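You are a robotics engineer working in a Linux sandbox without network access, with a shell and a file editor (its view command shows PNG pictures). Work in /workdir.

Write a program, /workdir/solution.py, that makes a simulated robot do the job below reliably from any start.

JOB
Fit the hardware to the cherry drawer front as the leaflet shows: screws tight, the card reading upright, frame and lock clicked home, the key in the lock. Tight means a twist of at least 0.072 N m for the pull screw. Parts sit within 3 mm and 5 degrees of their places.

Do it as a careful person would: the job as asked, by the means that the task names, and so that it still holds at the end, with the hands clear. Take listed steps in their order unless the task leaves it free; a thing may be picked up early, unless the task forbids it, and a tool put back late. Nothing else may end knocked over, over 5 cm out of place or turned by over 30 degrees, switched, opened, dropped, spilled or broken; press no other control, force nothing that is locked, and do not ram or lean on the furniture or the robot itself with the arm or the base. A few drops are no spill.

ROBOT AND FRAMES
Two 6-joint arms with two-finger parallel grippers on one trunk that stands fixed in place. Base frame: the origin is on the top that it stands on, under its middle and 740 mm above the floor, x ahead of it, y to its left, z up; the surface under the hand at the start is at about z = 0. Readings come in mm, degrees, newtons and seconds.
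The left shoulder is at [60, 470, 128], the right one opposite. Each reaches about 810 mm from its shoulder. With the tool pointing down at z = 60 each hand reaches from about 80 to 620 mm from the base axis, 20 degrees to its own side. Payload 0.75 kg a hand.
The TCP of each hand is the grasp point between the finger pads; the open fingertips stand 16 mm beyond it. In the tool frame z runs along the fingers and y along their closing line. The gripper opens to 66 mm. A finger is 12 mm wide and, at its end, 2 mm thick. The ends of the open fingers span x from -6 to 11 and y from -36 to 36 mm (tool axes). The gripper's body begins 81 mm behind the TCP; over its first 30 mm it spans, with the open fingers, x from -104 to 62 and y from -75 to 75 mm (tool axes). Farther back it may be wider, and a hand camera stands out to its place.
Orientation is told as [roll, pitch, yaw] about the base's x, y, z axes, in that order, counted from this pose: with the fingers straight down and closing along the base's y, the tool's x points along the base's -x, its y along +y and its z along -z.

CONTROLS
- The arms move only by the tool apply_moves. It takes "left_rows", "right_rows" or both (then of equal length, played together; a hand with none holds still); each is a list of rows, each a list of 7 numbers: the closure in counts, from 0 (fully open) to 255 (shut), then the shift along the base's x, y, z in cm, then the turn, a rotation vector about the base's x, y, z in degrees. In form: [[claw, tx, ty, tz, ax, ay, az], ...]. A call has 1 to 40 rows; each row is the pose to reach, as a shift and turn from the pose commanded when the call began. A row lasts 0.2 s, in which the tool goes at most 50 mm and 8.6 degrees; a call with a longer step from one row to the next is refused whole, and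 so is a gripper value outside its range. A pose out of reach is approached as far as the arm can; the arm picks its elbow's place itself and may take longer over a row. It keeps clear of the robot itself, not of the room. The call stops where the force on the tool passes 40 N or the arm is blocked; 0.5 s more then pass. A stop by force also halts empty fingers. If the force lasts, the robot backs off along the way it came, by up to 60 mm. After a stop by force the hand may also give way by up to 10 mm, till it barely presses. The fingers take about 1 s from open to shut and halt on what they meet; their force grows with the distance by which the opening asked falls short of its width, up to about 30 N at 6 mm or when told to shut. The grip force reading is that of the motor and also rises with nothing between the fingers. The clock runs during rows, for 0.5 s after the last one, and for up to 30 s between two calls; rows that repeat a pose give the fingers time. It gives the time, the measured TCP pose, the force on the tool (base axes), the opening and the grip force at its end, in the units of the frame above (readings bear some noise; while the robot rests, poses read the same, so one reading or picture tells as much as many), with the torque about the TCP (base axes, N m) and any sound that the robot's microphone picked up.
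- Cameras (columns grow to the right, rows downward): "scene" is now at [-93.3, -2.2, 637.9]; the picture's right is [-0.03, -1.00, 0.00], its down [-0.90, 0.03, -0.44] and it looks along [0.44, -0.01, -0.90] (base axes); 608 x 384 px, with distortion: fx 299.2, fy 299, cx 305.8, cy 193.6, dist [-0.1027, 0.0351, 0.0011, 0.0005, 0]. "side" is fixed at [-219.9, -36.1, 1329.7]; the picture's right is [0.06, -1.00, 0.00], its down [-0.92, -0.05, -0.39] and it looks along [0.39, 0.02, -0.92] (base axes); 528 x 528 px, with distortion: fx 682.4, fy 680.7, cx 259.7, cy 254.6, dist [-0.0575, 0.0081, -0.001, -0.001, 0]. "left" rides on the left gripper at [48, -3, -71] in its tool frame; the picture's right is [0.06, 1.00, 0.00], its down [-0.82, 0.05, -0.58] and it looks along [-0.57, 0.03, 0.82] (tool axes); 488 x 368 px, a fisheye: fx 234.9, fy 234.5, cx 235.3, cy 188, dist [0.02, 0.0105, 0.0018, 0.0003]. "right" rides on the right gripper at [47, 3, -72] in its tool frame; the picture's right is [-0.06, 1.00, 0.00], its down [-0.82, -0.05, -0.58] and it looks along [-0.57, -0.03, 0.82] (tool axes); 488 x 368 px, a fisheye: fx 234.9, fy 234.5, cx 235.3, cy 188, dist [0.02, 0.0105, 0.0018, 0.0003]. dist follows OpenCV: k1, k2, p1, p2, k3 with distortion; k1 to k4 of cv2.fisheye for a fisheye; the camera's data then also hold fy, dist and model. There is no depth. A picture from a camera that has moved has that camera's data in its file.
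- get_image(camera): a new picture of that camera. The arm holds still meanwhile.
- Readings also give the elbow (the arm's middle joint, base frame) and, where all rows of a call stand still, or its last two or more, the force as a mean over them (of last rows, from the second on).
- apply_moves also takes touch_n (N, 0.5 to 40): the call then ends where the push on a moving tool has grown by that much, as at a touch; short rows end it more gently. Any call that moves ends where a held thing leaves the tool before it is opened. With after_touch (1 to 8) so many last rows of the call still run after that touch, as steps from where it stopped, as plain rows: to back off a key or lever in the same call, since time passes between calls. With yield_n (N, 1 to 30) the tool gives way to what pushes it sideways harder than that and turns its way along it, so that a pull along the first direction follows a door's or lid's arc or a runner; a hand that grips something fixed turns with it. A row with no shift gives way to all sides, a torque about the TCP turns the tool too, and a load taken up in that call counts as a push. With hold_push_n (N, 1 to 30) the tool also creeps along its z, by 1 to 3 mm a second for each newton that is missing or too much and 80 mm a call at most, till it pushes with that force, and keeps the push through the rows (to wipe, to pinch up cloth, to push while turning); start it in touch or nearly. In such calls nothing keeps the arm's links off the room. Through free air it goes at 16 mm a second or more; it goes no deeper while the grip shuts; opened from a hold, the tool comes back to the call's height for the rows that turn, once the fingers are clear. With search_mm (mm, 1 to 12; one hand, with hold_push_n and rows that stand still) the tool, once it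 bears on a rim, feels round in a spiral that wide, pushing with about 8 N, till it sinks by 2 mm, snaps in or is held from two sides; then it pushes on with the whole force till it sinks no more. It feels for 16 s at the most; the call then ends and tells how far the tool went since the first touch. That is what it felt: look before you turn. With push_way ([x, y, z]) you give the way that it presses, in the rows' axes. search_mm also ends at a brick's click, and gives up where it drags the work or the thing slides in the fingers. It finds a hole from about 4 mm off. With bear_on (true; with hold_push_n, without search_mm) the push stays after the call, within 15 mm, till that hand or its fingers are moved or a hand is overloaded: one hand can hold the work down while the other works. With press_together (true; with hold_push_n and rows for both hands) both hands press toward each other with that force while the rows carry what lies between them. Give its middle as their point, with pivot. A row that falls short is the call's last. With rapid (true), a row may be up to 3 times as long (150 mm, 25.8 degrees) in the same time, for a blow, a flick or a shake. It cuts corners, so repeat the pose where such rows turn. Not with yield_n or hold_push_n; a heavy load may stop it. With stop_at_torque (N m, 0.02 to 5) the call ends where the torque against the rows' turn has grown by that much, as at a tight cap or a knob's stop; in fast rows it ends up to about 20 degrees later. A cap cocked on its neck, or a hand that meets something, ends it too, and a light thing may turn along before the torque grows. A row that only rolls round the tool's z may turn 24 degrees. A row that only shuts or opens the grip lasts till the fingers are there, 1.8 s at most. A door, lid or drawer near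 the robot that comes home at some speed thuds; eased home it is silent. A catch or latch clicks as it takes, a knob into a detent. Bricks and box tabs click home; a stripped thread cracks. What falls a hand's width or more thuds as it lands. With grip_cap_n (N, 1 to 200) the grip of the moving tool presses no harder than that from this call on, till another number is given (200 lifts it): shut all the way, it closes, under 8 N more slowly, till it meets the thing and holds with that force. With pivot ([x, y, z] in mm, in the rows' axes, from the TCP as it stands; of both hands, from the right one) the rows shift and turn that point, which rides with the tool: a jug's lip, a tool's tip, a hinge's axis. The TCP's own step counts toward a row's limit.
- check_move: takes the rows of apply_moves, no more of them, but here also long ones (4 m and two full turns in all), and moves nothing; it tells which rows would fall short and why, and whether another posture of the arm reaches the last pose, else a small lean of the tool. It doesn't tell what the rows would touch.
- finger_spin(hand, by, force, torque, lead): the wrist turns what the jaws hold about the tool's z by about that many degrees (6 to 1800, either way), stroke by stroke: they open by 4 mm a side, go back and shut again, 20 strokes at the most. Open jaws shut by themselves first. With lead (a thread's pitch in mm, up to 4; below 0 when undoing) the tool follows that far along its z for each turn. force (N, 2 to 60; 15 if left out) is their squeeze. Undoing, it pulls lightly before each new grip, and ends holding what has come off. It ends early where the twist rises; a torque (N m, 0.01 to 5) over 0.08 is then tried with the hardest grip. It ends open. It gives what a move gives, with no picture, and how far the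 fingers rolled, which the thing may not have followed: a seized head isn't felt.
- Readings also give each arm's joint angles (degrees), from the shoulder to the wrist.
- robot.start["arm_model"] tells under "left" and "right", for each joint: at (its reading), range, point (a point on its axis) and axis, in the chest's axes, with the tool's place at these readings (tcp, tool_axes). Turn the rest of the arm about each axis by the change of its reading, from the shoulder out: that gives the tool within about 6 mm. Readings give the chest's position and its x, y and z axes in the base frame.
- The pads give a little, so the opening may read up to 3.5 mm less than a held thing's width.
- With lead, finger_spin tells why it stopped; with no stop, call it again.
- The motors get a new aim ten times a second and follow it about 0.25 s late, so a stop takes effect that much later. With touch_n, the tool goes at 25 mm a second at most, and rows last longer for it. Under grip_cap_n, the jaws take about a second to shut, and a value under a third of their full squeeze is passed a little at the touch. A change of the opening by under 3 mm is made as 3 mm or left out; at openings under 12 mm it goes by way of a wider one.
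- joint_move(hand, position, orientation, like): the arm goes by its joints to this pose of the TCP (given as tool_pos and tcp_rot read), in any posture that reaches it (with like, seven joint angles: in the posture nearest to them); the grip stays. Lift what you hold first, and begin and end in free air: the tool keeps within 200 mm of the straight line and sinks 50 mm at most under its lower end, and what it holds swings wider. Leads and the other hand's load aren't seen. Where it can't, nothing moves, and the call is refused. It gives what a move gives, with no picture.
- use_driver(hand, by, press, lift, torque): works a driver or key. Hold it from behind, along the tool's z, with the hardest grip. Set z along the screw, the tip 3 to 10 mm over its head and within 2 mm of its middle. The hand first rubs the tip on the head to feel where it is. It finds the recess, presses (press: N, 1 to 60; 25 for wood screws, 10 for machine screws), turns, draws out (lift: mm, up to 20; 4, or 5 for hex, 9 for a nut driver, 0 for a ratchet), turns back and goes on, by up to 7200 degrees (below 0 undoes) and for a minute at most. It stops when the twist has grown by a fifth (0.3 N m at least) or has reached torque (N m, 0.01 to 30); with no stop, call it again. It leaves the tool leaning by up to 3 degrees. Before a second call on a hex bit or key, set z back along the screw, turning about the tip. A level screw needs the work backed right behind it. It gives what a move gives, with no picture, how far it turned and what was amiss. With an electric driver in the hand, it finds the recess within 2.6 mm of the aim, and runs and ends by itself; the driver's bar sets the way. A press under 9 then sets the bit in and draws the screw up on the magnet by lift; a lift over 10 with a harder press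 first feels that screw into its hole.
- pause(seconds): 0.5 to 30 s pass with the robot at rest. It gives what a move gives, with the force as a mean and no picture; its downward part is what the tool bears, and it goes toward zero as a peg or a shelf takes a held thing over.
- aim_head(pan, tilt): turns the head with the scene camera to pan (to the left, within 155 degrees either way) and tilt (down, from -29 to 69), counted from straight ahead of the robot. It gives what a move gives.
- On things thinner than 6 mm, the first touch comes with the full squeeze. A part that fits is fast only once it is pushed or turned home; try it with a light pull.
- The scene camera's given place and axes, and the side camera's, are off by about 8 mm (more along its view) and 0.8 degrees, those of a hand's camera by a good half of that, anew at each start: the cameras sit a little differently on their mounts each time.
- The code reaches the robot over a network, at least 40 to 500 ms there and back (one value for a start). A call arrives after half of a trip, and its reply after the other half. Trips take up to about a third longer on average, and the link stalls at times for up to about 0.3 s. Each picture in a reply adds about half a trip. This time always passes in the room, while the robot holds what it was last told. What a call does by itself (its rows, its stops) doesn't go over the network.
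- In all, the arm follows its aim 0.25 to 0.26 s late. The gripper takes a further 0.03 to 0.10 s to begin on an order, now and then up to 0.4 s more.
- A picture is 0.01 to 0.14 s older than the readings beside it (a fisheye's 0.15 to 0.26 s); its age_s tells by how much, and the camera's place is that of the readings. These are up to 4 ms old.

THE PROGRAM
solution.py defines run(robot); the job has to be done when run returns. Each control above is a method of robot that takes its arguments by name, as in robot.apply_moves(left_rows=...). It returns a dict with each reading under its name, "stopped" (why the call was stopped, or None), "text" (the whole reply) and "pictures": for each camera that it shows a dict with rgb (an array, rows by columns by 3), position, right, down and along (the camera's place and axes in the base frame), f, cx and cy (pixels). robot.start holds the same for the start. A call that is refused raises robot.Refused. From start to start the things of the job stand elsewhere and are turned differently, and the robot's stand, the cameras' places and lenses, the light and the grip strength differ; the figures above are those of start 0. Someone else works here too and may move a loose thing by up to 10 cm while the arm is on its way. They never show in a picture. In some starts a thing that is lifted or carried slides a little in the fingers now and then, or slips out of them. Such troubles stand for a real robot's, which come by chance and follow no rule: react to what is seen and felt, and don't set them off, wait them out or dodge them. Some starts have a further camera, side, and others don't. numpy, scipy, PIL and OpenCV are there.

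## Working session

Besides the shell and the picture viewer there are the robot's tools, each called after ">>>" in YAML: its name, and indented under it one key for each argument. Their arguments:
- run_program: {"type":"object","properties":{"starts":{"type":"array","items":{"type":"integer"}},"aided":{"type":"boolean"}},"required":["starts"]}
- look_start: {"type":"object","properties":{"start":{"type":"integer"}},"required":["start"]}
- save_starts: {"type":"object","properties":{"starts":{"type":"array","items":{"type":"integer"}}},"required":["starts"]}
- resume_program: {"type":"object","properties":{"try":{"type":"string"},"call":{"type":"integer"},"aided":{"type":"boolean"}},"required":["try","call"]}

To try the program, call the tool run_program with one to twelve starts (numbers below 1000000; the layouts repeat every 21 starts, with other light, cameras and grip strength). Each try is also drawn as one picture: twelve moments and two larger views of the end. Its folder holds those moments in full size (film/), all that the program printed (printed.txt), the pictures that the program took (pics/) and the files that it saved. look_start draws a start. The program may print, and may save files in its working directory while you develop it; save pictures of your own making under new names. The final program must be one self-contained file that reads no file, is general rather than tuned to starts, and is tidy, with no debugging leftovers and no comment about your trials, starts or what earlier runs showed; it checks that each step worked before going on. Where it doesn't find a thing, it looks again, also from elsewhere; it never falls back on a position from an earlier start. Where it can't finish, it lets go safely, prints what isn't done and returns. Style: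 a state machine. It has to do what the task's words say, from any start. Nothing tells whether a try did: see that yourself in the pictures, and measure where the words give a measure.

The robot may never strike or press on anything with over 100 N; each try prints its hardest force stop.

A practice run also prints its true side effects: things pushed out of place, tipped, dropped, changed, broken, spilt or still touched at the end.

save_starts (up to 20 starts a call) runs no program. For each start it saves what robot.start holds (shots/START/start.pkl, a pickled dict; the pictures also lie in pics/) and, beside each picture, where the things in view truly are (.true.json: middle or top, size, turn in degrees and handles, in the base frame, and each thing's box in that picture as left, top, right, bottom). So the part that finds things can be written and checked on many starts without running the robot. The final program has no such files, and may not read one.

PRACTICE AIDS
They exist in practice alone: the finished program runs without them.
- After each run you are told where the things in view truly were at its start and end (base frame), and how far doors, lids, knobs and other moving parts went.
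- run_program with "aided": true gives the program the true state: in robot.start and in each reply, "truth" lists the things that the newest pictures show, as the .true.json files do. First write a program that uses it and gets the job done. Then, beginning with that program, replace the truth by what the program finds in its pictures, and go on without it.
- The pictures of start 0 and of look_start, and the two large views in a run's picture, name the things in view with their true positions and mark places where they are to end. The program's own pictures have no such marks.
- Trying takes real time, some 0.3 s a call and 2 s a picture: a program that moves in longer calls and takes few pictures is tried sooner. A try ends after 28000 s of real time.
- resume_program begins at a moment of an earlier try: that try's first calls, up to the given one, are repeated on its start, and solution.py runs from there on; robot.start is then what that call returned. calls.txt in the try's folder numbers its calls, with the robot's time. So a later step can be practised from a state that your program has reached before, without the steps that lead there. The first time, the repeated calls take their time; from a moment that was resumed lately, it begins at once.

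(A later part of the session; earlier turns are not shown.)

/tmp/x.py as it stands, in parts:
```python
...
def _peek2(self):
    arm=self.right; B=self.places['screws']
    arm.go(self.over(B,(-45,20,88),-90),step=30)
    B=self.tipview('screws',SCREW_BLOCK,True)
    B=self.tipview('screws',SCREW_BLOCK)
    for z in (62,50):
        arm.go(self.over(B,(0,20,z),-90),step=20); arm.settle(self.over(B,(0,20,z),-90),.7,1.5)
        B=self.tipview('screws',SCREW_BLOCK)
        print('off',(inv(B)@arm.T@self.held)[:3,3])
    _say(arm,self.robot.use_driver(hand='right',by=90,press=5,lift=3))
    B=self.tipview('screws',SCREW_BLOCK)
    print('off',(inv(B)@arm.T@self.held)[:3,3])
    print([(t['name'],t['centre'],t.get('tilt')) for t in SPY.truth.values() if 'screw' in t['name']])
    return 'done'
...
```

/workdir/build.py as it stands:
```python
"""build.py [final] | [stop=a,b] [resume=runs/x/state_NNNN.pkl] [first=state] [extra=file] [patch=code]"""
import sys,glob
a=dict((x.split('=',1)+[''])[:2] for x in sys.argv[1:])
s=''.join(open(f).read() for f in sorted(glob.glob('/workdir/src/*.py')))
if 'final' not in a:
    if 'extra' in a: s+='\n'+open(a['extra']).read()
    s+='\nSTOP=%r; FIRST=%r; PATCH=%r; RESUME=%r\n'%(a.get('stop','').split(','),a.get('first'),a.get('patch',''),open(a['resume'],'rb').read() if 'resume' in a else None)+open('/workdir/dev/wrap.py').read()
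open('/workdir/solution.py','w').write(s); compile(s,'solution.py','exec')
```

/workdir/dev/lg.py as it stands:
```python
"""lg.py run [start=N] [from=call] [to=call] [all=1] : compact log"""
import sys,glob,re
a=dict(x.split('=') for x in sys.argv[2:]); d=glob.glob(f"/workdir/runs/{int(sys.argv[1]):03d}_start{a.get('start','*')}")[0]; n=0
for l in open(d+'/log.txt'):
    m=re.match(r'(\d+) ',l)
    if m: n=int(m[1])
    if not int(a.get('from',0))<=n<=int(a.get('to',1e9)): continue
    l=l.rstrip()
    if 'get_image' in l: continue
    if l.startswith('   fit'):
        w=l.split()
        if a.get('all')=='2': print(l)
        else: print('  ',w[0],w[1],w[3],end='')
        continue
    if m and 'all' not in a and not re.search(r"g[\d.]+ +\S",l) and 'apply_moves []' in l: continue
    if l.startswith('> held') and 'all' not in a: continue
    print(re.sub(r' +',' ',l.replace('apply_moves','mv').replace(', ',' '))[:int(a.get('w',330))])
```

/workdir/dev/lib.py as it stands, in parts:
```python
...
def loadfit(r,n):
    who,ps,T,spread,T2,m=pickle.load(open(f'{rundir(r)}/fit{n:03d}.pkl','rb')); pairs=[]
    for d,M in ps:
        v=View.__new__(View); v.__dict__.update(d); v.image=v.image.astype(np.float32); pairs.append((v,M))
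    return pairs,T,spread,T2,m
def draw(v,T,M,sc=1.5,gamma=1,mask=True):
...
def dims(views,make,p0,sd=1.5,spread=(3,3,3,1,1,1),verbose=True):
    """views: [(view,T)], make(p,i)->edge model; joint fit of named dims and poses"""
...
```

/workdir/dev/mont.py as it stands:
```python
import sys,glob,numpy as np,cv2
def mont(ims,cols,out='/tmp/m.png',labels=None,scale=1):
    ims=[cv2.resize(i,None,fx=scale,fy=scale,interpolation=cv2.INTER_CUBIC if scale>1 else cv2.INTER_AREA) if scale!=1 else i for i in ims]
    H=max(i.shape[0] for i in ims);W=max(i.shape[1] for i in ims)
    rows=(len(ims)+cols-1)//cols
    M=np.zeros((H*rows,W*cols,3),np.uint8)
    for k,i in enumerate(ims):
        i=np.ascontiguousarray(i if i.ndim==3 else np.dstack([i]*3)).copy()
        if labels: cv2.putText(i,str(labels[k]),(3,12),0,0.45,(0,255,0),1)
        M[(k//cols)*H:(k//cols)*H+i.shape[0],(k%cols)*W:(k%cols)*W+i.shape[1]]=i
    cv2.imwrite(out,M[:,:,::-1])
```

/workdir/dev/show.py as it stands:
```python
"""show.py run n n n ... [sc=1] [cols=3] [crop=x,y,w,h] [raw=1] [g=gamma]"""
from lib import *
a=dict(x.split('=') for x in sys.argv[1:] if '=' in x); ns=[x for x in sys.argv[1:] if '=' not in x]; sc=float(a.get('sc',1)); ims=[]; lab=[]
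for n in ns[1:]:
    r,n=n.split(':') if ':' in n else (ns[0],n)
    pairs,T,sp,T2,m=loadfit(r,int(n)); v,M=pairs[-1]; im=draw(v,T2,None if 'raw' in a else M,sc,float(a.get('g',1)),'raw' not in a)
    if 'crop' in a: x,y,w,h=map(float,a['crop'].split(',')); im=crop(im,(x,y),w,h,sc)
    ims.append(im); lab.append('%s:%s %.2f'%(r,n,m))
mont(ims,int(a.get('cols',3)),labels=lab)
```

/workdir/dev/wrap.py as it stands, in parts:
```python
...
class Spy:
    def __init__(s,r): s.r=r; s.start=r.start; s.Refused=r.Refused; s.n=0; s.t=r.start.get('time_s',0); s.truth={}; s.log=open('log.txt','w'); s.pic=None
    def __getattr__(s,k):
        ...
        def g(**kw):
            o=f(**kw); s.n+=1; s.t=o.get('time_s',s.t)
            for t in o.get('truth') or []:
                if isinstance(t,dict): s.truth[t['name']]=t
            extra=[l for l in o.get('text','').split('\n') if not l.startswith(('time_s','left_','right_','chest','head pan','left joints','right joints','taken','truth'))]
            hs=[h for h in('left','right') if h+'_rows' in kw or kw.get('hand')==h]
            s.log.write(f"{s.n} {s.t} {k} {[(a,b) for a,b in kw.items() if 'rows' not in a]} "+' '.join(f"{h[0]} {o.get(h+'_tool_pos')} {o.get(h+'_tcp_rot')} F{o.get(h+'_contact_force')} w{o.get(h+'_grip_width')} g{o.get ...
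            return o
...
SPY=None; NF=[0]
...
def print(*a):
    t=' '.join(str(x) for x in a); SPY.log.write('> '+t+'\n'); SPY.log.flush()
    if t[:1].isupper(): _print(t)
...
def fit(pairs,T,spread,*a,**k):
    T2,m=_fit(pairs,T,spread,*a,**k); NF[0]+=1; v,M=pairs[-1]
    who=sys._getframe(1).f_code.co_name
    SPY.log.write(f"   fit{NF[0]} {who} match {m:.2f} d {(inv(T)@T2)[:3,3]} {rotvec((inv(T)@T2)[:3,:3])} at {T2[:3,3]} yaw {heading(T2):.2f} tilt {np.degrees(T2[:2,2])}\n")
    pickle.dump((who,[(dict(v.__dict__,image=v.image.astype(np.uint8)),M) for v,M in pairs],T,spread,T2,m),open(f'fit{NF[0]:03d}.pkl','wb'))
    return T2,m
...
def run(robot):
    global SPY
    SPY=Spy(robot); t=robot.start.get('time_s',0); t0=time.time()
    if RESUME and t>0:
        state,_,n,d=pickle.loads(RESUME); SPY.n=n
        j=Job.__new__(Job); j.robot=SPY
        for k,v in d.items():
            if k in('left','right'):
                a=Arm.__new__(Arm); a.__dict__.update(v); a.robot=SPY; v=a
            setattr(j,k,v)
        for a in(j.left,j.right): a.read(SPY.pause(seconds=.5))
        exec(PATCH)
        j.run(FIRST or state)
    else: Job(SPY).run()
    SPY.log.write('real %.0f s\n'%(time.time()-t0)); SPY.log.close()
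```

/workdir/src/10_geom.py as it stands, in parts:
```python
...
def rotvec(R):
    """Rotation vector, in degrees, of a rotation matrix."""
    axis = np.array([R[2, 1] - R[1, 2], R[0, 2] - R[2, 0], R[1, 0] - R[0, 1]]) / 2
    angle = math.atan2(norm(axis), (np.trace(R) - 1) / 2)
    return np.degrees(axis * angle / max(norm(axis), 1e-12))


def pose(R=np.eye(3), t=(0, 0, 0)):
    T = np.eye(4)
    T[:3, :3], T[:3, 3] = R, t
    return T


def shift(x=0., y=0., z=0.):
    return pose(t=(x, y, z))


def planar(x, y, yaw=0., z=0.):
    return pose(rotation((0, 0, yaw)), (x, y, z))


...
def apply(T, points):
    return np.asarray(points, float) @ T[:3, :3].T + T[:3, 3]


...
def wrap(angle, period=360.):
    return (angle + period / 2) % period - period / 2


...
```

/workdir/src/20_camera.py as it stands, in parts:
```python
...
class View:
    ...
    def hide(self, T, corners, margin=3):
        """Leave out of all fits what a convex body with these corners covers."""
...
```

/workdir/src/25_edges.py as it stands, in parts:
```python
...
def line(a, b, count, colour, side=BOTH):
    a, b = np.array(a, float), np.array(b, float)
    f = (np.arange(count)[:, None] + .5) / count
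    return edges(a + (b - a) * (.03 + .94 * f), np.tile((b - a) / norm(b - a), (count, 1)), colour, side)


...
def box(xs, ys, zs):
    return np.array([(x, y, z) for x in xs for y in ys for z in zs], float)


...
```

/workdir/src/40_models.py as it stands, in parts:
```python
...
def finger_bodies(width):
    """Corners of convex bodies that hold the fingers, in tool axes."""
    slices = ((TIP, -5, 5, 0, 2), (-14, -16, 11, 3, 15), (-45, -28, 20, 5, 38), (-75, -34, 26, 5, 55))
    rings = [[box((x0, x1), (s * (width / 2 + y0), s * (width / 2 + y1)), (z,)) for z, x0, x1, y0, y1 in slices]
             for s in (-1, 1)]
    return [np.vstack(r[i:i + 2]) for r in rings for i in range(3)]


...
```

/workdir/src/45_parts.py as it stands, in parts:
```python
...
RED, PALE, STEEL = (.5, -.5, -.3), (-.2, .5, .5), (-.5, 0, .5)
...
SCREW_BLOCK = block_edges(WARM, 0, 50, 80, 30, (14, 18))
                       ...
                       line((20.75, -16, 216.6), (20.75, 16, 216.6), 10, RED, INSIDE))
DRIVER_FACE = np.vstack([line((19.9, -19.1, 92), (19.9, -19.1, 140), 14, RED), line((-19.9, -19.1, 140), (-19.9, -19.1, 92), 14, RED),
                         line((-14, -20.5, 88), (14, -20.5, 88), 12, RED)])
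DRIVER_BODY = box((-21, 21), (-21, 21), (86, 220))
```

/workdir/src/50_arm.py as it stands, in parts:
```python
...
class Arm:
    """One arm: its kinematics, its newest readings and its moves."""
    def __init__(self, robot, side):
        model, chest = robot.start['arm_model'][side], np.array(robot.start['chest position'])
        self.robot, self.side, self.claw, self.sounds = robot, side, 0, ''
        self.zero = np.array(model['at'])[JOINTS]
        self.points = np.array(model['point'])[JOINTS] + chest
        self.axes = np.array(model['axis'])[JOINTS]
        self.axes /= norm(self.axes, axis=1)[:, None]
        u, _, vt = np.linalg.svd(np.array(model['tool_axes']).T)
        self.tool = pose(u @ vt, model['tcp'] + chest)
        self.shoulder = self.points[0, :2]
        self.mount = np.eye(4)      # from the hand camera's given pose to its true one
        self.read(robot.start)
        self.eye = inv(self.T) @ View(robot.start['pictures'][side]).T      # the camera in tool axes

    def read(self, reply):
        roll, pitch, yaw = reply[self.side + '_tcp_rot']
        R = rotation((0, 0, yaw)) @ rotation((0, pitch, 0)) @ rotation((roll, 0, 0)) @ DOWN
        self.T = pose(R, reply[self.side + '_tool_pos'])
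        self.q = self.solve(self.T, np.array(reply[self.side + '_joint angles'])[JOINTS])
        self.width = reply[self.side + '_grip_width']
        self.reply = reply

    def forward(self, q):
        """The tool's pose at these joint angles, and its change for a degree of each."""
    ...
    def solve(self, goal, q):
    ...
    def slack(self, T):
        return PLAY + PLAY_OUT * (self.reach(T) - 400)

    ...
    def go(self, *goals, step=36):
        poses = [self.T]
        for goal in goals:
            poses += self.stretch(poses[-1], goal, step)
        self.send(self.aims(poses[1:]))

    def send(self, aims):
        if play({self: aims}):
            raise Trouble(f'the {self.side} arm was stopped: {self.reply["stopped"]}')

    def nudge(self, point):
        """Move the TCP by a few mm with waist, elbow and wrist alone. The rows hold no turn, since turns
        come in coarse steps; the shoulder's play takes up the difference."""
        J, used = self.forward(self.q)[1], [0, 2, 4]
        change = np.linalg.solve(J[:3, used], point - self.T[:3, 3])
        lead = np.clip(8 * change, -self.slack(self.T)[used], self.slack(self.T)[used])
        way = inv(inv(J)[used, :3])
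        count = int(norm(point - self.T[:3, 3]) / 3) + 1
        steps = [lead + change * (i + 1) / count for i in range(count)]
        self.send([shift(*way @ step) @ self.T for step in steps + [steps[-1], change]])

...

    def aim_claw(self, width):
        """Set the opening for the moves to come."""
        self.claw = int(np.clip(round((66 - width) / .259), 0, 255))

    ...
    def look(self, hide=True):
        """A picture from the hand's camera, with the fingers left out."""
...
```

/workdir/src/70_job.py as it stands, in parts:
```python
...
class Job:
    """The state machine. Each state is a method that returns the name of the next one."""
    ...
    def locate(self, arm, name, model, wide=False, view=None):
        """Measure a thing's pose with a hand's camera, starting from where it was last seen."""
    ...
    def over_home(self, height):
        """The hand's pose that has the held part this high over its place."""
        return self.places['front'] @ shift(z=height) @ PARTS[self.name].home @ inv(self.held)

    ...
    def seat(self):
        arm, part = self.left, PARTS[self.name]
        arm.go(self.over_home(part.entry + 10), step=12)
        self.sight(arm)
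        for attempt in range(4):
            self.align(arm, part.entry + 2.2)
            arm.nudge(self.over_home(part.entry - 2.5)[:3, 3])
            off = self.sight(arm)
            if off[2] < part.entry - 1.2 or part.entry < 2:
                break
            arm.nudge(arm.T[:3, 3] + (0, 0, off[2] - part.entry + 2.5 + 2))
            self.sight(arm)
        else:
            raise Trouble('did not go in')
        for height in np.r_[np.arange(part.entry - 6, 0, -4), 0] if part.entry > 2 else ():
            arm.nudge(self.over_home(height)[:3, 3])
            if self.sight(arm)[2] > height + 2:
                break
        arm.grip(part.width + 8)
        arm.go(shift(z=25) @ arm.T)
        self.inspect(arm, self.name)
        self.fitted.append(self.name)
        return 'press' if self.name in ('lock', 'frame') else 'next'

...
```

```bash
cd /workdir; python3 dev/lg.py 34 all=2 w=700 | cut -c1-700
```

```text
90 163.1 pause [('seconds' 0.5)]
91 164.2 pause [('seconds' 0.5)]
=== peek after call 91 t=164.2
92 166.0 mv [] l [245.4 -34.8 164.5] [-1.6 -3.6 -2.7] F[-0.9 0.0 -1.2] w19.4 g0.1
93 171.6 mv [] l [241.2 471.6 297.0] [-1.4 0.3 -0.1] F[2.7 1.6 0.8] w19.4 g0.1
94 174.4 mv [] r [394.5 -301.6 283.6] [-1.1 0.8 -15.0] F[-5.6 -4.5 -6.2] w65.6 g0.0
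   fit1 locate match 0.84 d [ 1.15  0.06 -1.14] [-0.25 -0.17 -0.26] at [ 383.46 -287.35   -1.14] yaw -99.26 tilt [0.28 0.13]
96 176.2 mv [] r [387.4 -285.6 254.3] [0.1 0.1 -9.4] F[12.6 6.9 8.1] w65.6 g0.0
97 177.4 mv [] r [382.2 -287.1 258.5] [-0.2 0.5 -9.4] F[7.9 2.9 2.3] w65.6 g0.0
98 178.8 mv [] r [384.2 -286.2 254.2] [0.1 0.1 -9.4] F[7.6 4.3 6.0] w65.6 g0.0
   fit2 _peek match 1.00 d [-0.88 -0.58 -1.08] [-0.18  0.11 -0.22] at [ 384.04 -286.54    3.77] yaw -99.48 tilt [ 0.44 -0.01]
100 180.5 mv [] r [384.9 -288.6 207.5] [-0.1 0.3 -9.4] F[5.9 3.4 4.2] w65.6 g0.0
101 181.7 mv [] r [385.9 -287.2 207.0] [0.1 0.1 -9.4] F[-1.4 -0.4 1.2] w65.6 g0.0
   fit3 _peek match 1.00 d [-0.16  0.63  1.15] [ 0.31  0.11 -1.99] at [ 385.69 -286.59    4.91] yaw -99.47 tilt [ 0.12 -0.07]
103 183.4 mv [] r [386.3 -286.3 166.9] [0.0 0.2 -9.3] F[4.1 1.4 2.4] w65.6 g0.0
104 184.6 mv [] r [384.9 -286.9 167.0] [-0.3 0.6 -9.3] F[-0.2 0.1 -2.1] w65.6 g0.0
105 185.8 mv [] r [385.2 -286.8 168.5] [-0.3 0.6 -9.3] F[-3.8 -2.5 -5.4] w65.6 g0.1
106 187.2 mv [] r [384.8 -286.9 168.7] [-0.4 0.6 -9.3] F[0.6 -0.4 -0.1] w41.7 g30.0
   fit4 _peek match 0.65 d [0.4  0.57 0.  ] [0.39 0.18 0.01] at [ 386.18 -287.07    4.91] yaw -99.46 tilt [-0.29 -0.19]
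   fit5 locate match 0.88 d [ 0.6  -0.52  1.01] [-0.05 -0.05 -0.28] at [ 384.57 -286.61   -0.14] yaw -99.54 tilt [0.34 0.17]
> tip [ -2.82 1.66 163.63] [ -3.39 1.26 163.63] [ -1.74 1.47 162.69]
108 189.9 mv [] r [386.4 -285.4 245.4] [-0.7 1.0 -9.2] F[-9.2 -4.5 -12.6] w41.7 g30.0
=== peek2 after call 108 t=189.9
109 194.1 mv [] r [263.7 -200.8 254.7] [-0.3 -1.7 -80.0] F[2.9 2.5 -2.7] w41.7 g29.7
   fit6 _tipview match 0.62 d [ 0.28 -0.04  0.  ] [ 0.01 -0.11 -0.04] at [ 264.79 -207.85   91.18] yaw -170.17 tilt [-0.74  2.54]
> tip [ -3.34 0.98 163.63]
   fit7 locate match 0.00 d [-0. -0.  0.] [ 0.  0. -0.] at [ 238.14 -208.35    0.  ] yaw -74.00 tilt [0. 0.]
```

```bash
cd /workdir; python3 dev/show.py 34 4 5 7 sc=1.3 cols=3
```

```text
(no output)
```

View /tmp/m.png

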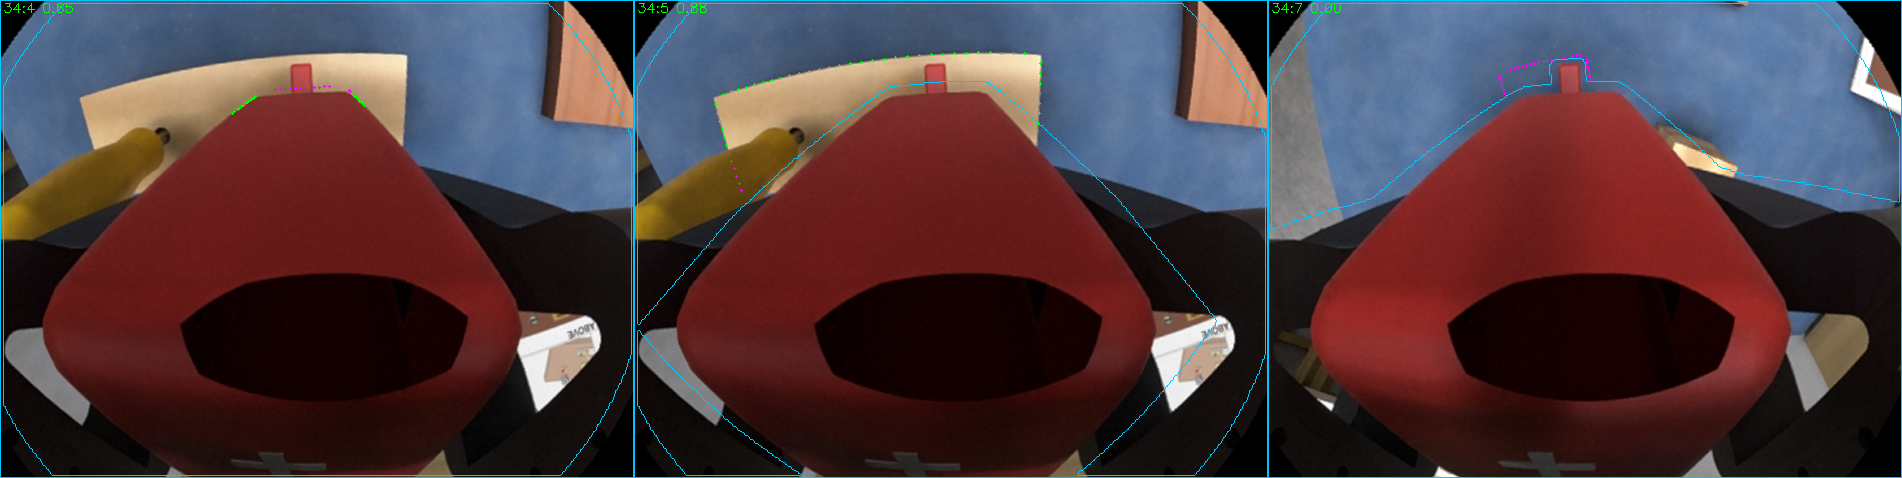

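```bash
cd /workdir; cat > /tmp/a.py <<'E'
import sys; sys.path.insert(0,'/workdir/dev')
from lib import *
pairs,D,sp,D2,m=loadfit(34,4); v=pairs[0][0]
def make(p,i):
    a,b=p['a'],p['b']
    return np.vstack([line((a,-b,94),(a,-b,150),14,RED),line((-a,-b,150),(-a,-b,94),14,RED),line((a,-b,150),(a,-b,210),14,RED),line((-a,-b,210),(-a,-b,150),14,RED),
      line((-12,-p['c'],88),(-5,-p['c'],88),5,RED),line((5,-p['c'],88),(12,-p['c'],88),5,RED)])
p,Ts=dims([(v,D)],make,dict(a=19.9,b=19.1,c=19),sd=2,spread=(.5,.3,.3,.2,.2,.3)); print((inv(D)@Ts[0])[:3,3],rotvec((inv(D)@Ts[0])[:3,:3]))
mont([draw(v,Ts[0],make(p,0),1.6)],1)
E
python3 /tmp/a.py; tail -4 runs/034_start0/calls.txt; ls runs/034_start0/state*
```

```text
{'a': '20.01±1.24', 'b': '19.62±0.98', 'c': '18.34±0.31'} med 0.12
[0.06 0.   0.  ] [-0.14  0.34 -0.16]
125 187.2 s get_image
126 189.9 s apply_moves
127 194.1 s apply_moves
128 194.1 s get_image
runs/034_start0/state_0091.pkl
runs/034_start0/state_0108.pkl
```

```bash
cd /workdir; python3 - <<'E'
p='/workdir/src/45_parts.py'; s=open(p).read()
i=s.index("DRIVER_FACE"); j=s.index("DRIVER_BODY")
s=s[:i]+"""DRIVER_FACE = np.vstack([line(*((s * 20, -19.6, z), (s * 20, -19.6, z + 58))[::s], 14, RED) for s in (-1, 1) for z in (94, 152)]
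                        + [line((x, -18.4, 88), (x + 7, -18.4, 88), 5, RED) for x in (-12, 5)])
"""+s[j:]
open(p,'w').write(s)
E
sed -i 's/(-45,20,88)/(45,20,88)/' /tmp/x.py;  python3 build.py resume=runs/034_start0/state_0108.pkl extra=/tmp/x.py
```

```text
(no output)
```

>>> resume_program:
  try: "034_start0"
  call: 126
  aided: true

```text
start 0: the program ran to its end; ended at 244 s after 16 calls; force stops 0; side effects: hw drivers power is still touched; picture: runs/035_start0/film.png
truly, at the start (base frame, mm): cherry drawer front middle [232.0, -15.0, 10.0], turned -83.0 degrees; pull backplate middle [387.0, 289.0, 26.0], turned -88.0 degrees; drawer pull middle [503.0, 293.0, 31.0], turned -88.0 degrees; label card middle [183.0, -358.0, 31.0], turned -52.0 degrees; lock ring middle [328.0, 288.0, 26.0], turned -88.0 degrees; drawer key middle [331.0, 228.0, 25.0], turned -88.0 degrees; pull screw middle [234.0, -257.0, 32.0], turned -78.0 degrees; pull screw middle [273.0, -249.0, 32.0], turned -78.0 degrees; card frame middle [448.0, 291.0, 16.0], turned -88.0 degrees; drawer lock middle [326.0, 348.0, 16.0], turned -88.0 degrees; hardware board middle [413.0, 290.0, 14.0], turned -88.0 degrees; electric cross screwdriver middle [382.0, -285.0, 159.0], turned -99.0 degrees; way bar (green end pushed in: it drives in; red: o middle [377.0, -284.0, 108.0], slid to 5.0 (shut -5.0, open 5.0); electric cross screwdriver shaft middle [383.0, -285.0, 55.0], turned to -0.0 degrees (shut 0.0, open 360.0); screw block middle [253.0, -253.0, 15.0], turned -78.0 degrees; cross screwdriver middle [370.0, -367.0, 101.0], turned -99.0 degrees
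truly, at the end (base frame, mm): cherry drawer front middle [253.0, 3.0, 10.0], turned -5.0 degrees; pull backplate middle [251.0, -31.0, 21.0], turned -5.0 degrees; drawer pull middle [250.0, -31.0, 37.0], turned -5.0 degrees; label card middle [183.0, -358.0, 31.0], turned -52.0 degrees; lock ring middle [328.0, 288.0, 26.0], turned -88.0 degrees; drawer key middle [330.0, 228.0, 25.0], turned -88.0 degrees; pull screw middle [232.0, -259.0, 32.0], turned -89.0 degrees; pull screw middle [271.0, -256.0, 32.0], turned -39.0 degrees; card frame middle [448.0, 291.0, 16.0], turned -88.0 degrees; drawer lock middle [326.0, 348.0, 16.0], turned -88.0 degrees; electric cross screwdriver middle [245.0, -283.0, 207.0], turned -169.0 degrees; way bar (green end pushed in: it drives in; red: o middle [252.0, -270.0, 158.0], slid to 5.0 (shut -5.0, open 5.0); electric cross screwdriver shaft middle [261.0, -265.0, 106.0], turned to -858.5 degrees (shut 0.0, open 360.0); cross screwdriver middle [370.0, -367.0, 101.0], turned -99.0 degrees; screw block middle [252.0, -257.0, 15.0], turned -84.0 degrees; card rest middle [183.0, -358.0, 15.0], turned -52.0 degrees
truly, parts that move: way bar (green end pushed in: it drives in; red: o slides from -5 (shut) to 5 (open) mm: 5 at the start, 5 to 5 on the way, 5 at the end; electric cross screwdriver shaft turns from 0 (shut) to 360 (open) degrees: -0 at the start, -858.5 to -0 on the way, -858.5 at the end
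```

```bash
cd /workdir; python3 dev/lg.py 35 all=2 w=700 | cut -c1-700; python3 dev/show.py 35 2 6 8 10 sc=1.5 cols=2 crop=244,90,400,180
```

```text
109 190.9 pause [('seconds' 0.5)]
110 192.0 pause [('seconds' 0.5)]
=== peek2 after call 110 t=192.0
111 196.2 mv [] r [278.7 -290.6 256.7] [-0.7 -1.3 -80.0] F[0.8 -0.5 -5.8] w41.7 g30.3
   fit1 _tipview match 0.94 d [-0.31 -0.69  0.16] [-0.56  0.13 -0.57] at [ 278.25 -295.7    93.27] yaw -170.69 tilt [-0.31  1.55]
> tip [ -2.69 1.57 163.48]
   fit2 locate match 1.00 d [1.67 1.91 1.57] [ 0.51 -0.14 -0.84] at [ 250.44 -256.4     1.57] yaw -78.84 tilt [-0.53  0.03]
   fit3 _tipview match 0.89 d [ 0.27 -0.52 -0.2 ] [-0.48 -0.09 -0.52] at [ 277.7  -296.11   92.93] yaw -170.65 tilt [-0.1   1.67]
> tip [ -2.87 1. 163.84]
   fit4 locate match 1.00 d [-0.29  1.99  0.  ] [-0.02 -0.   -0.01] at [ 250.87 -256.02    1.58] yaw -78.85 tilt [-0.51  0.03]
114 198.5 mv [] r [269.1 -253.8 227.7] [0.1 0.7 -78.6] F[4.0 3.7 1.7] w41.7 g29.9
115 199.7 mv [] r [268.8 -251.0 226.9] [0.5 0.9 -78.6] F[-1.0 -1.2 -1.1] w41.7 g30.2
   fit5 _tipview match 0.97 d [-0.15 -0.68  0.24] [-0.55  0.08 -0.73] at [ 271.13 -249.09   63.34] yaw -169.48 tilt [-1.13 -0.86]
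> tip [ -2.7 1.41 163.4 ]
   fit6 locate match 1.00 d [ 0.78  0.36 -1.04] [ 0.01 -0.01  0.21] at [ 251.38 -256.71    0.55] yaw -78.65 tilt [-0.52  0.04]
> off [-2.75 21.27 62.37]
117 201.2 mv [] r [270.8 -251.7 213.6] [-0.5 0.5 -78.7] F[0.2 0.1 -3.0] w41.7 g29.5
118 202.4 mv [] r [270.0 -252.1 213.6] [-0.7 0.4 -78.7] F[1.6 1.2 -3.6] w41.7 g29.6
119 203.6 mv [] r [269.5 -252.6 213.7] [-0.9 0.3 -78.7] F[0.6 -0.3 -6.6] w41.7 g29.8
120 205.1 mv [] r [269.9 -250.7 215.6] [0.2 0.6 -78.3] F[5.3 3.7 -1.1] w41.7 g30.0
121 206.3 mv [] r [269.1 -251.5 215.3] [0.1 0.5 -78.3] F[6.3 5.6 0.2] w41.7 g29.9
   fit7 _tipview match 0.97 d [-0.17 -0.66  0.15] [-0.54  0.08 -0.71] at [ 270.45 -251.14   51.72] yaw -169.21 tilt [-0.76 -0.33]
> tip [ -2.72 1.43 163.49]
   fit8 locate match 1.00 d [ 0.13 -2.97  0.12] [ 0.03  0.   -0.29] at [ 251.43 -256.83    0.67] yaw -78.94 tilt [-0.55  0.03]
> off [-1.15 20.07 50.72]
123 243.8 use_driver [('hand' 'right') ('by' 90) ('press' 5) ('lift' 3)] r [244.9 -288.9 214.6] [9.4 10.1 -77.5] F[-2.5 -2.8 -11.4] w41.7 g30.3 ['turned: 0.0']
> ['time_s: 243.8' 'turned: 0.0']
> {'stopped': None 'time_s': 243.8 'turned': 0.0 'pictures': {}}
> [('pull screw' [232.0 -259.0 32.0] 0) ('pull screw' [271.0 -256.0 32.0] 10) ('electric cross screwdriver' [245.0 -283.0 207.0] 13) ('cross screwdriver' [370.0 -367.0 101.0] 1) ('screw block' [252.0 -257.0 15.0] 0)]
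   fit9 _tipview match 0.97 d [ 0.33  3.45 -0.53] [ 1.15 -0.05  0.72] at [ 266.61 -260.76   54.05] yaw -167.28 tilt [-8.  -9.9]
> tip [ -6.85 0.93 164.11]
   fit10 locate match 0.56 d [-1.47 -1.07 -0.73] [-0.02 -0.03 -0.6 ] at [ 250.69 -258.54   -0.07] yaw -79.53 tilt [-0.54  0.07]
> off [ 1.91 15.89 55.1 ]
> [('pull screw' [271.0 -256.0 32.0] 10) ('electric cross screwdriver' [245.0 -283.0 207.0] 13) ('cross screwdriver' [370.0 -367.0 101.0] 1) ('screw block' [252.0 -257.0 15.0] 0)]
real 79 s
```

View /tmp/m.png

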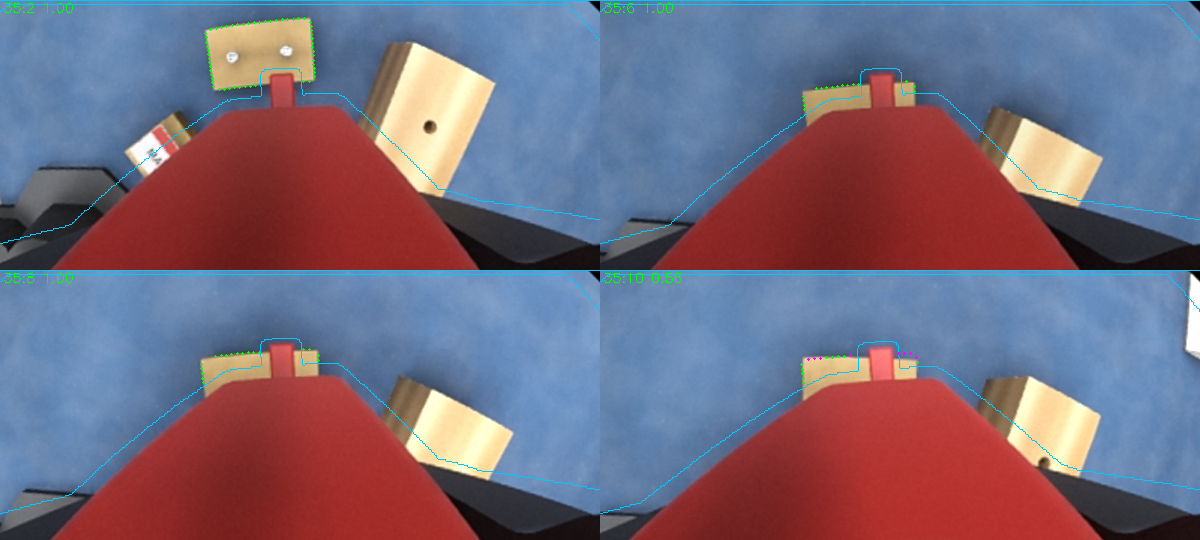

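View /workdir/runs/035_start0/film.png

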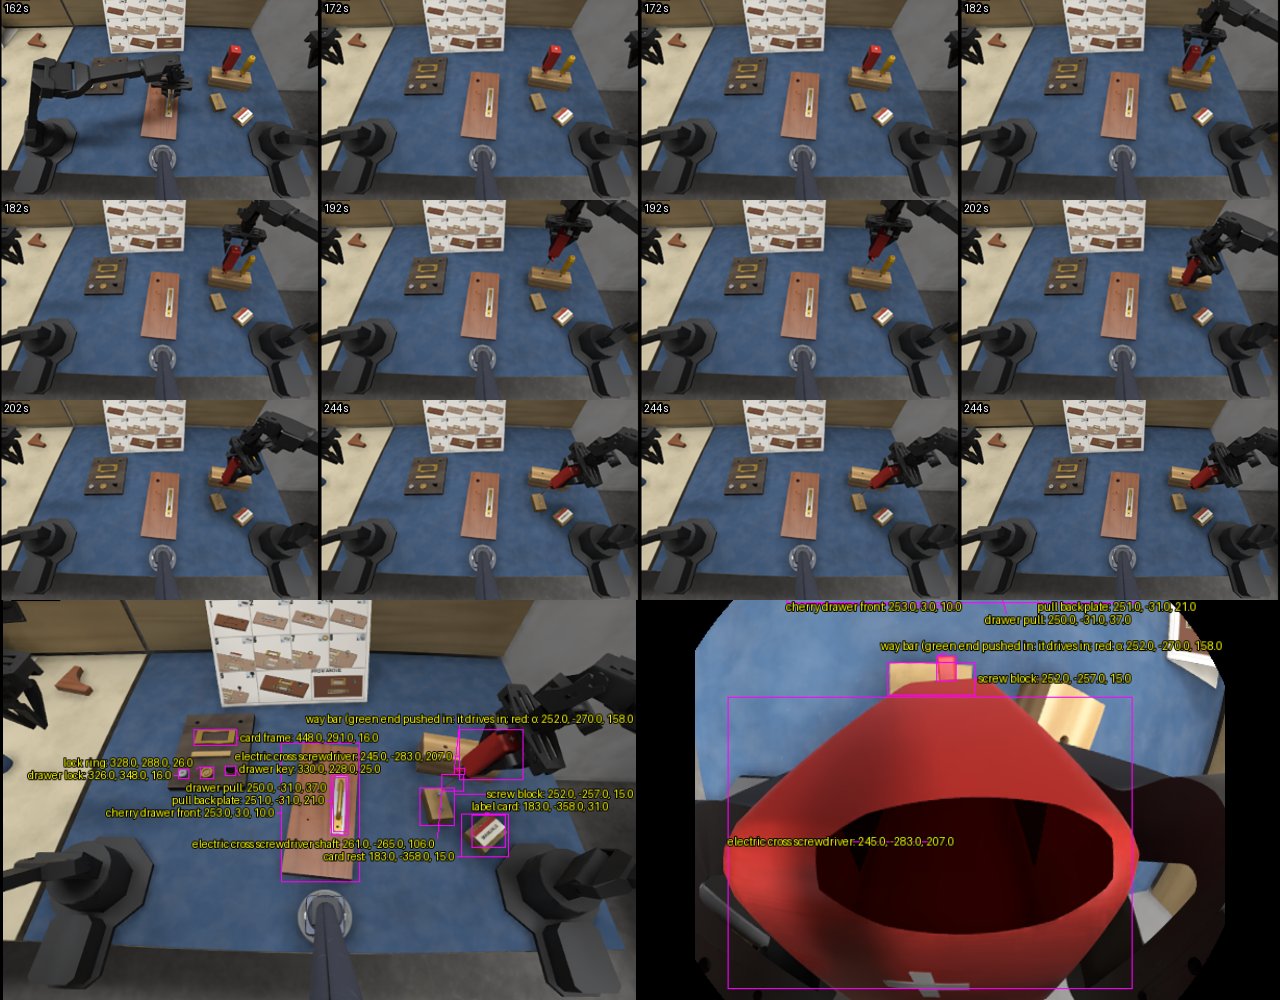

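```bash
cd /workdir
python3 - <<'E'
p='/workdir/src/50_arm.py'; s=open(p).read()
i=s.index("    def nudge("); j=s.index("    def aim_claw")
s=s[:i]+'''    def nudge(self, move):
        """Move the working point by a few mm with waist, elbow and wrist alone. The rows hold no turn, since
        turns come in coarse steps; the shoulder's play takes up the difference."""
        J, used = self.forward(self.q)[1], [0, 2, 4]
        lever = self.T[:3, :3] @ self.point
        change = np.linalg.solve((J[:3] + np.radians(np.cross(J[3:].T, lever)).T)[:, used], move)
        lead = np.clip(8 * change, -self.slack(self.T)[used], self.slack(self.T)[used])
        way = inv(inv(J)[used, :3])
        count = int(norm(move) / 3) + 1
        steps = [lead + change * (i + 1) / count for i in range(count)]
        self.send([shift(*way @ step) @ self.T for step in steps + [steps[-1], change]])

    def miss(self, goal):
        """How far the working point has to go for the hand to stand at this pose."""
        return apply(goal, self.point) - apply(self.T, self.point)

    def settle(self, goal, within=.7, height=1., tries=5, lean=.9):
        """Correct the hand's pose till its readings are near the goal."""
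        for _ in range(tries):
            error = self.miss(goal)
            if norm(error) > 8 or norm(rotvec(goal[:3, :3] @ self.T[:3, :3].T)) > lean:
                self.go(goal, step=12)
            elif norm(error[:2]) > within or abs(error[2]) > height:
                self.nudge(error)
            else:
                break

'''+s[j:]
s=s.replace("        self.mount = np.eye(4)      # from","        self.point = np.zeros(3)    # the point that is steered, in tool axes\n        self.mount = np.eye(4)      # from")
open(p,'w').write(s)
p='/workdir/src/70_job.py'; s=open(p).read()
s=s.replace("arm.nudge(self.over_home(part.entry - 2.5)[:3, 3])","arm.nudge(arm.miss(self.over_home(part.entry - 2.5)))").replace("arm.nudge(arm.T[:3, 3] + (0, 0, off[2] - part.entry + 2.5 + 2))","arm.nudge((0, 0, off[2] - part.entry + 2.5 + 2))").replace("arm.nudge(self.over_home(height)[:3, 3])","arm.nudge(arm.miss(self.over_home(height)))")
open(p,'w').write(s)
p='/workdir/dev/wrap.py'; s=open(p).read()
s=s.replace("a=Arm.__new__(Arm); a.__dict__.update(v)","a=Arm.__new__(Arm); a.point=np.zeros(3); a.__dict__.update(v)")
open(p,'w').write(s)
E
cat > /tmp/x.py <<'E'
def _tipview(self,name,model,wide=False):
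    arm=self.right; v=arm.look(hide=False); D,m=fit([(v,DRIVER_FACE)],arm.T@self.held,(2,2,.3,1,1,2))
    self.held=inv(arm.T)@D; arm.point=self.held[:3,3]
    for b in finger_bodies(arm.width): v.hide(arm.T,b,4)
    v.hide(D,DRIVER_BODY,0); v.hide(D,box((-5,5),(-32,0),(96,108)),1)
    B=self.locate(arm,name,model,wide,v); o=inv(B)@D
    print('tip',arm.point,'off',o[:3,3],np.degrees(o[:2,2]))
    return B
def _over(self,T,p,yaw): return T@planar(p[0],p[1],yaw,p[2])@inv(self.held)
def tr(self):
    self.robot.get_image(camera='scene'); T=SPY.truth
    print([(t['centre'],t.get('tilt'),t.get('yaw')) for t in SPY.last if t['name'] in('pull screw','screw block')],[(t['pivot'],t['now']) for t in SPY.last if 'shaft' in t['name']])
def _peek2(self):
    arm=self.right; B=self.places['screws']
    arm.go(self.over(B,(45,20,88),-90),step=30)
    B=self.tipview('screws',SCREW_BLOCK,True)
    arm.go(self.over(B,(0,20,55),-90),step=20)
    for i in range(5):
        B=self.tipview('screws',SCREW_BLOCK); g=self.over(B,(0,20,47),-90)
        if norm(arm.miss(g)[:2])<.4 and abs(arm.miss(g)[2])<1.5: break
        arm.settle(g,.3,1.5,2,2)
    tr(self)
    for z in (44,41,39,39,39,39):
        arm.nudge(arm.miss(self.over(B,(0,20,z),-90))); B=self.tipview('screws',SCREW_BLOCK); tr(self)
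    for i in range(4):
        arm.nudge((0,0,5)); B=self.tipview('screws',SCREW_BLOCK); tr(self)
    return 'done'
Job.peek2=_peek2; Job.tipview=_tipview; Job.over=_over
E
python3 - <<'E'
p='/workdir/dev/wrap.py'; s=open(p).read()
s=s.replace("            for t in o.get('truth') or []:","            s.last=o.get('truth') or []\n            for t in o.get('truth') or []:").replace("s.pic=None","s.pic=None; s.last=[]")
open(p,'w').write(s)
E
python3 build.py resume=runs/034_start0/state_0108.pkl extra=/tmp/x.py
```

```text
(no output)
```

>>> resume_program:
  try: "034_start0"
  call: 126
  aided: true

```text
start 0: the program ran to its end; ended at 227 s after 51 calls; force stops 0; side effects: hw drivers power is still touched; picture: runs/036_start0/film.png
truly, at the start (base frame, mm): cherry drawer front middle [232.0, -15.0, 10.0], turned -83.0 degrees; pull backplate middle [387.0, 289.0, 26.0], turned -88.0 degrees; drawer pull middle [503.0, 293.0, 31.0], turned -88.0 degrees; label card middle [183.0, -358.0, 31.0], turned -52.0 degrees; lock ring middle [328.0, 288.0, 26.0], turned -88.0 degrees; drawer key middle [331.0, 228.0, 25.0], turned -88.0 degrees; pull screw middle [234.0, -257.0, 32.0], turned -78.0 degrees; pull screw middle [273.0, -249.0, 32.0], turned -78.0 degrees; card frame middle [448.0, 291.0, 16.0], turned -88.0 degrees; drawer lock middle [326.0, 348.0, 16.0], turned -88.0 degrees; hardware board middle [413.0, 290.0, 14.0], turned -88.0 degrees; electric cross screwdriver middle [382.0, -285.0, 159.0], turned -99.0 degrees; way bar (green end pushed in: it drives in; red: o middle [377.0, -284.0, 108.0], slid to 5.0 (shut -5.0, open 5.0); electric cross screwdriver shaft middle [383.0, -285.0, 55.0], turned to -0.0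 degrees (shut 0.0, open 360.0); screw block middle [253.0, -253.0, 15.0], turned -78.0 degrees; cross screwdriver middle [370.0, -367.0, 101.0], turned -99.0 degrees
truly, at the end (base frame, mm): cherry drawer front middle [253.0, 3.0, 10.0], turned -5.0 degrees; pull backplate middle [251.0, -31.0, 21.0], turned -5.0 degrees; drawer pull middle [250.0, -31.0, 37.0], turned -5.0 degrees; label card middle [183.0, -358.0, 31.0], turned -52.0 degrees; lock ring middle [328.0, 288.0, 26.0], turned -88.0 degrees; drawer key middle [330.0, 228.0, 25.0], turned -88.0 degrees; pull screw middle [272.0, -250.0, 32.0], turned -40.0 degrees; card frame middle [448.0, 291.0, 16.0], turned -88.0 degrees; drawer lock middle [326.0, 348.0, 16.0], turned -88.0 degrees; electric cross screwdriver middle [268.0, -251.0, 209.0], turned -169.0 degrees; way bar (green end pushed in: it drives in; red: o middle [268.0, -246.0, 158.0], slid to 5.0 (shut -5.0, open 5.0); electric cross screwdriver shaft middle [270.0, -251.0, 105.0], turned to -773.5 degrees (shut 0.0, open 360.0); cross screwdriver middle [370.0, -367.0, 101.0], turned -99.0 degrees; screw block middle [253.0, -253.0, 15.0], turned -79.0 degrees; tool block middle [376.0, -327.0, 35.0], turned -99.0 degrees; card rest middle [183.0, -358.0, 15.0], turned -52.0 degrees
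truly, parts that move: way bar (green end pushed in: it drives in; red: o slides from -5 (shut) to 5 (open) mm: 5 at the start, 5 to 5 on the way, 5 at the end; electric cross screwdriver shaft turns from 0 (shut) to 360 (open) degrees: -0 at the start, -773.5 to 0.2 on the way, -773.5 at the end
```

```bash
cd /workdir; python3 dev/lg.py 36 all=1 w=300 | sed 's/^ *fit.*locate [0-9.]*//'
```

```text
109 190.9 pause [('seconds' 0.5)]
110 192.0 pause [('seconds' 0.5)]
=== peek2 after call 110 t=192.0
111 196.2 mv [] r [278.7 -290.6 256.7] [-0.7 -1.3 -80.0] F[0.8 -0.5 -5.8] w41.7 g30.3
> tip [ -2.19 0.25 163.72] off [43.42 18.93 91.49] [-1.52 0.74]
113 198.7 mv [] r [269.0 -254.4 221.1] [0.3 0.2 -79.2] F[1.2 -0.1 -1.5] w41.7 g29.9
> tip [ -2.2 0.1 163.78] off [ 1.62 18.75 56.33] [-0.03 -0.36]
115 200.4 mv [] r [270.2 -252.3 211.5] [0.0 0.2 -79.2] F[-4.6 -3.5 -6.6] w41.7 g30.3
116 201.6 mv [] r [270.4 -252.1 211.0] [-0.1 0.2 -79.2] F[-6.6 -6.5 -9.2] w41.7 g29.4
> tip [ -2.18 0.26 163.84] off [-0.45 19.36 46.1 ] [-0.08 0.06]
118 202.9 mv [] r [271.2 -252.2 211.7] [-0.1 0.2 -79.2] F[-7.6 -7.1 -8.7] w41.7 g29.6
119 204.1 mv [] r [271.5 -252.0 211.4] [-0.1 0.2 -79.2] F[-3.5 -4.6 -6.9] w41.7 g30.1
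> tip [ -2.21 0.3 163.9 ] off [-0.33 20.55 46.37] [-0.1 0. ]
121 205.4 mv [] r [271.2 -252.3 211.9] [-0.2 0.1 -79.2] F[-0.9 -2.6 -4.7] w41.7 g30.0
122 206.6 mv [] r [270.4 -251.2 212.1] [-0.1 0.2 -79.2] F[-1.7 -2.4 -2.1] w41.7 g29.5
> tip [ -2.23 0.23 163.96] off [-1.57 19.78 47.04] [-0.12 0.07]
124 207.9 mv [] r [270.5 -251.2 212.1] [-0.1 0.2 -79.2] F[0.1 0.4 -1.5] w41.7 g30.0
125 209.1 mv [] r [270.9 -251.7 212.1] [-0.1 0.2 -79.3] F[-1.4 -2.0 -5.1] w41.7 g29.2
> tip [ -2.25 0.27 164.02] off [-0.81 20.32 47.16] [-0.1 0.04]
127 210.4 mv [] r [271.5 -252.2 212.0] [-0.1 0.2 -79.3] F[2.3 2.4 -1.2] w41.7 g29.7
128 211.6 mv [] r [271.0 -251.8 212.0] [-0.1 0.1 -79.2] F[-1.3 -2.7 -6.1] w41.7 g30.0
> [([273.0 -249.0 32.0] 0 -78.0) ([253.0 -253.0 15.0] 0 -78.0)] [([273.0 -248.0 47.0] 0.2)]
130 213.1 mv [] r [270.5 -250.6 209.6] [0.0 0.3 -79.2] F[5.8 3.7 4.3] w41.7 g29.9
> tip [ -2.28 0.15 164.08] off [-2.41 20.36 45.12] [-0.03 -0.04]
> [([273.0 -249.0 32.0] 0 -78.0) ([253.0 -253.0 15.0] 0 -78.0)] [([273.0 -246.0 45.0] 0.2)]
133 214.7 mv [] r [270.6 -251.7 205.8] [0.0 0.2 -79.2] F[2.0 3.0 0.6] w41.7 g29.6
> tip [ -2.28 0.22 164.13] off [-1.18 19.7 41.02] [-0.05 -0.04]
> [([273.0 -248.0 32.0] 6 -81.0) ([253.0 -253.0 15.0] 0 -78.0)] [([273.0 -247.0 41.0] -16.6)]
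136 216.2 mv [] r [271.5 -252.3 205.6] [0.1 0.3 -79.2] F[3.4 3.7 4.5] w41.7 g29.8
> tip [ -2.28 0.21 164.19] off [-0.38 20.83 40.25] [ 0.01 -0.14]
> [([273.0 -248.0 32.0] 6 -123.0) ([253.0 -253.0 15.0] 0 -78.0)] [([274.0 -248.0 41.0] -65.7)]
139 217.6 mv [] r [271.2 -252.8 204.9] [0.2 0.3 -79.2] F[5.9 5.8 6.5] w41.7 g30.5
> tip [ -2.33 0.14 164.25] off [ 0.07 20.61 40.08] [ 0.02 -0.15]
> [([273.0 -249.0 32.0] 4 -128.0) ([253.0 -253.0 15.0] 0 -78.0)] [([274.0 -248.0 40.0] -142.7)]
142 219.0 mv [] r [270.8 -253.6 204.9] [0.2 0.3 -79.2] F[5.1 4.8 6.7] w41.7 g29.6
> tip [ -2.23 0.26 164.31] off [ 0.49 20.38 39.98] [ 0.02 -0.21]
> [([273.0 -249.0 32.0] 2 80.0) ([253.0 -253.0 15.0] 0 -78.0)] [([273.0 -249.0 40.0] -297.2)]
145 220.5 mv [] r [270.4 -253.9 204.8] [0.3 0.4 -79.2] F[4.9 4.6 9.4] w41.7 g30.0
> tip [ -2.18 0.41 164.36] off [ 0.46 20.12 39.55] [ 0.13 -0.34]
> [([273.0 -249.0 32.0] 1 133.0) ([253.0 -253.0 15.0] 0 -79.0)] [([273.0 -249.0 40.0] -605.2)]
148 222.1 mv [] r [268.9 -255.0 205.7] [-0.1 0.1 -79.2] F[-4.3 -4.7 -8.8] w41.7 g30.2
> tip [ -2.17 0.3 164.42] off [ 2.14 17.53 40.51] [-0.12 0.05]
> [([272.0 -250.0 32.0] 9 -40.0) ([253.0 -253.0 15.0] 0 -79.0)] [([271.0 -251.0 41.0] -773.5)]
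151 223.8 mv [] r [268.7 -255.2 210.6] [-0.3 0.0 -79.2] F[-3.7 -4.3 -9.7] w41.7 g29.8
> tip [ -2.21 0.29 164.48] off [ 2.67 16.75 45.43] [-0.28 0.24]
> [([272.0 -250.0 32.0] 9 -40.0) ([253.0 -253.0 15.0] 0 -79.0)] [([270.0 -252.0 46.0] -773.5)]
154 225.4 mv [] r [268.8 -255.0 215.1] [-0.3 0.0 -79.2] F[-4.2 -4.7 -9.6] w41.7 g29.5
> tip [ -2.19 0.36 164.54] off [ 2.67 16.91 50.45] [-0.27 0.25]
> [([272.0 -250.0 32.0] 9 -40.0) ([253.0 -253.0 15.0] 0 -79.0)] [([270.0 -252.0 50.0] -773.5)]
157 227.0 mv [] r [269.0 -254.9 221.0] [-0.3 0.0 -79.2] F[-1.9 -2.0 -7.2] w41.7 g29.8
> tip [ -2.23 0.26 164.6 ] off [ 2.48 17.03 55.25] [-0.31 0.27]
> [([272.0 -250.0 32.0] 9 -40.0) ([253.0 -253.0 15.0] 0 -79.0)] [([270.0 -252.0 56.0] -773.5)]
real 76 s
```

```bash
cd /workdir
cat > /tmp/x.py <<'E'
def _over(self,T,p,yaw): return T@planar(p[0],p[1],yaw,p[2])@inv(self.held)
def _ident(self):
    arm=self.right; rng=np.random.default_rng(1); rec=[]
    for place in (self.over(self.places['screws'],(0,20,85),-90),self.over(self.places['front'],(60,-50,75),90)):
        arm.go(place,step=30); seq=[]; tot=np.zeros(6)
        arm.look(); seq.append((np.zeros(6),arm.T.copy(),arm.q.copy(),arm.reply['right_contact_force']))
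        for i in range(44):
            d=np.zeros(6); d[:3]=np.round(rng.normal(0,1,3)*(.7,.7,1.5)*rng.choice([.6,1.5,2.5])-tot[:3]*.15,1)
            if i>=34: d[3:]=rng.integers(-1,2,3)*.573
            tot+=d
            row=[arm.claw,*(d[:3]/10).tolist(),*d[3:].tolist()]
            arm.read(self.robot.apply_moves(right_rows=[[arm.claw]+[x/2 for x in row[1:4]]+row[4:],row,row])); arm.look()
            seq.append((d,arm.T.copy(),arm.q.copy(),arm.reply['right_contact_force']))
        rec.append(seq)
    pickle.dump((rec,{k:v for k,v in arm.__dict__.items() if k not in('robot','reply')}),open('ident.pkl','wb'))
    return 'done'
Job.peek2=_ident; Job.over=_over
E
python3 build.py resume=runs/034_start0/state_0108.pkl extra=/tmp/x.py
```

```text
(no output)
```

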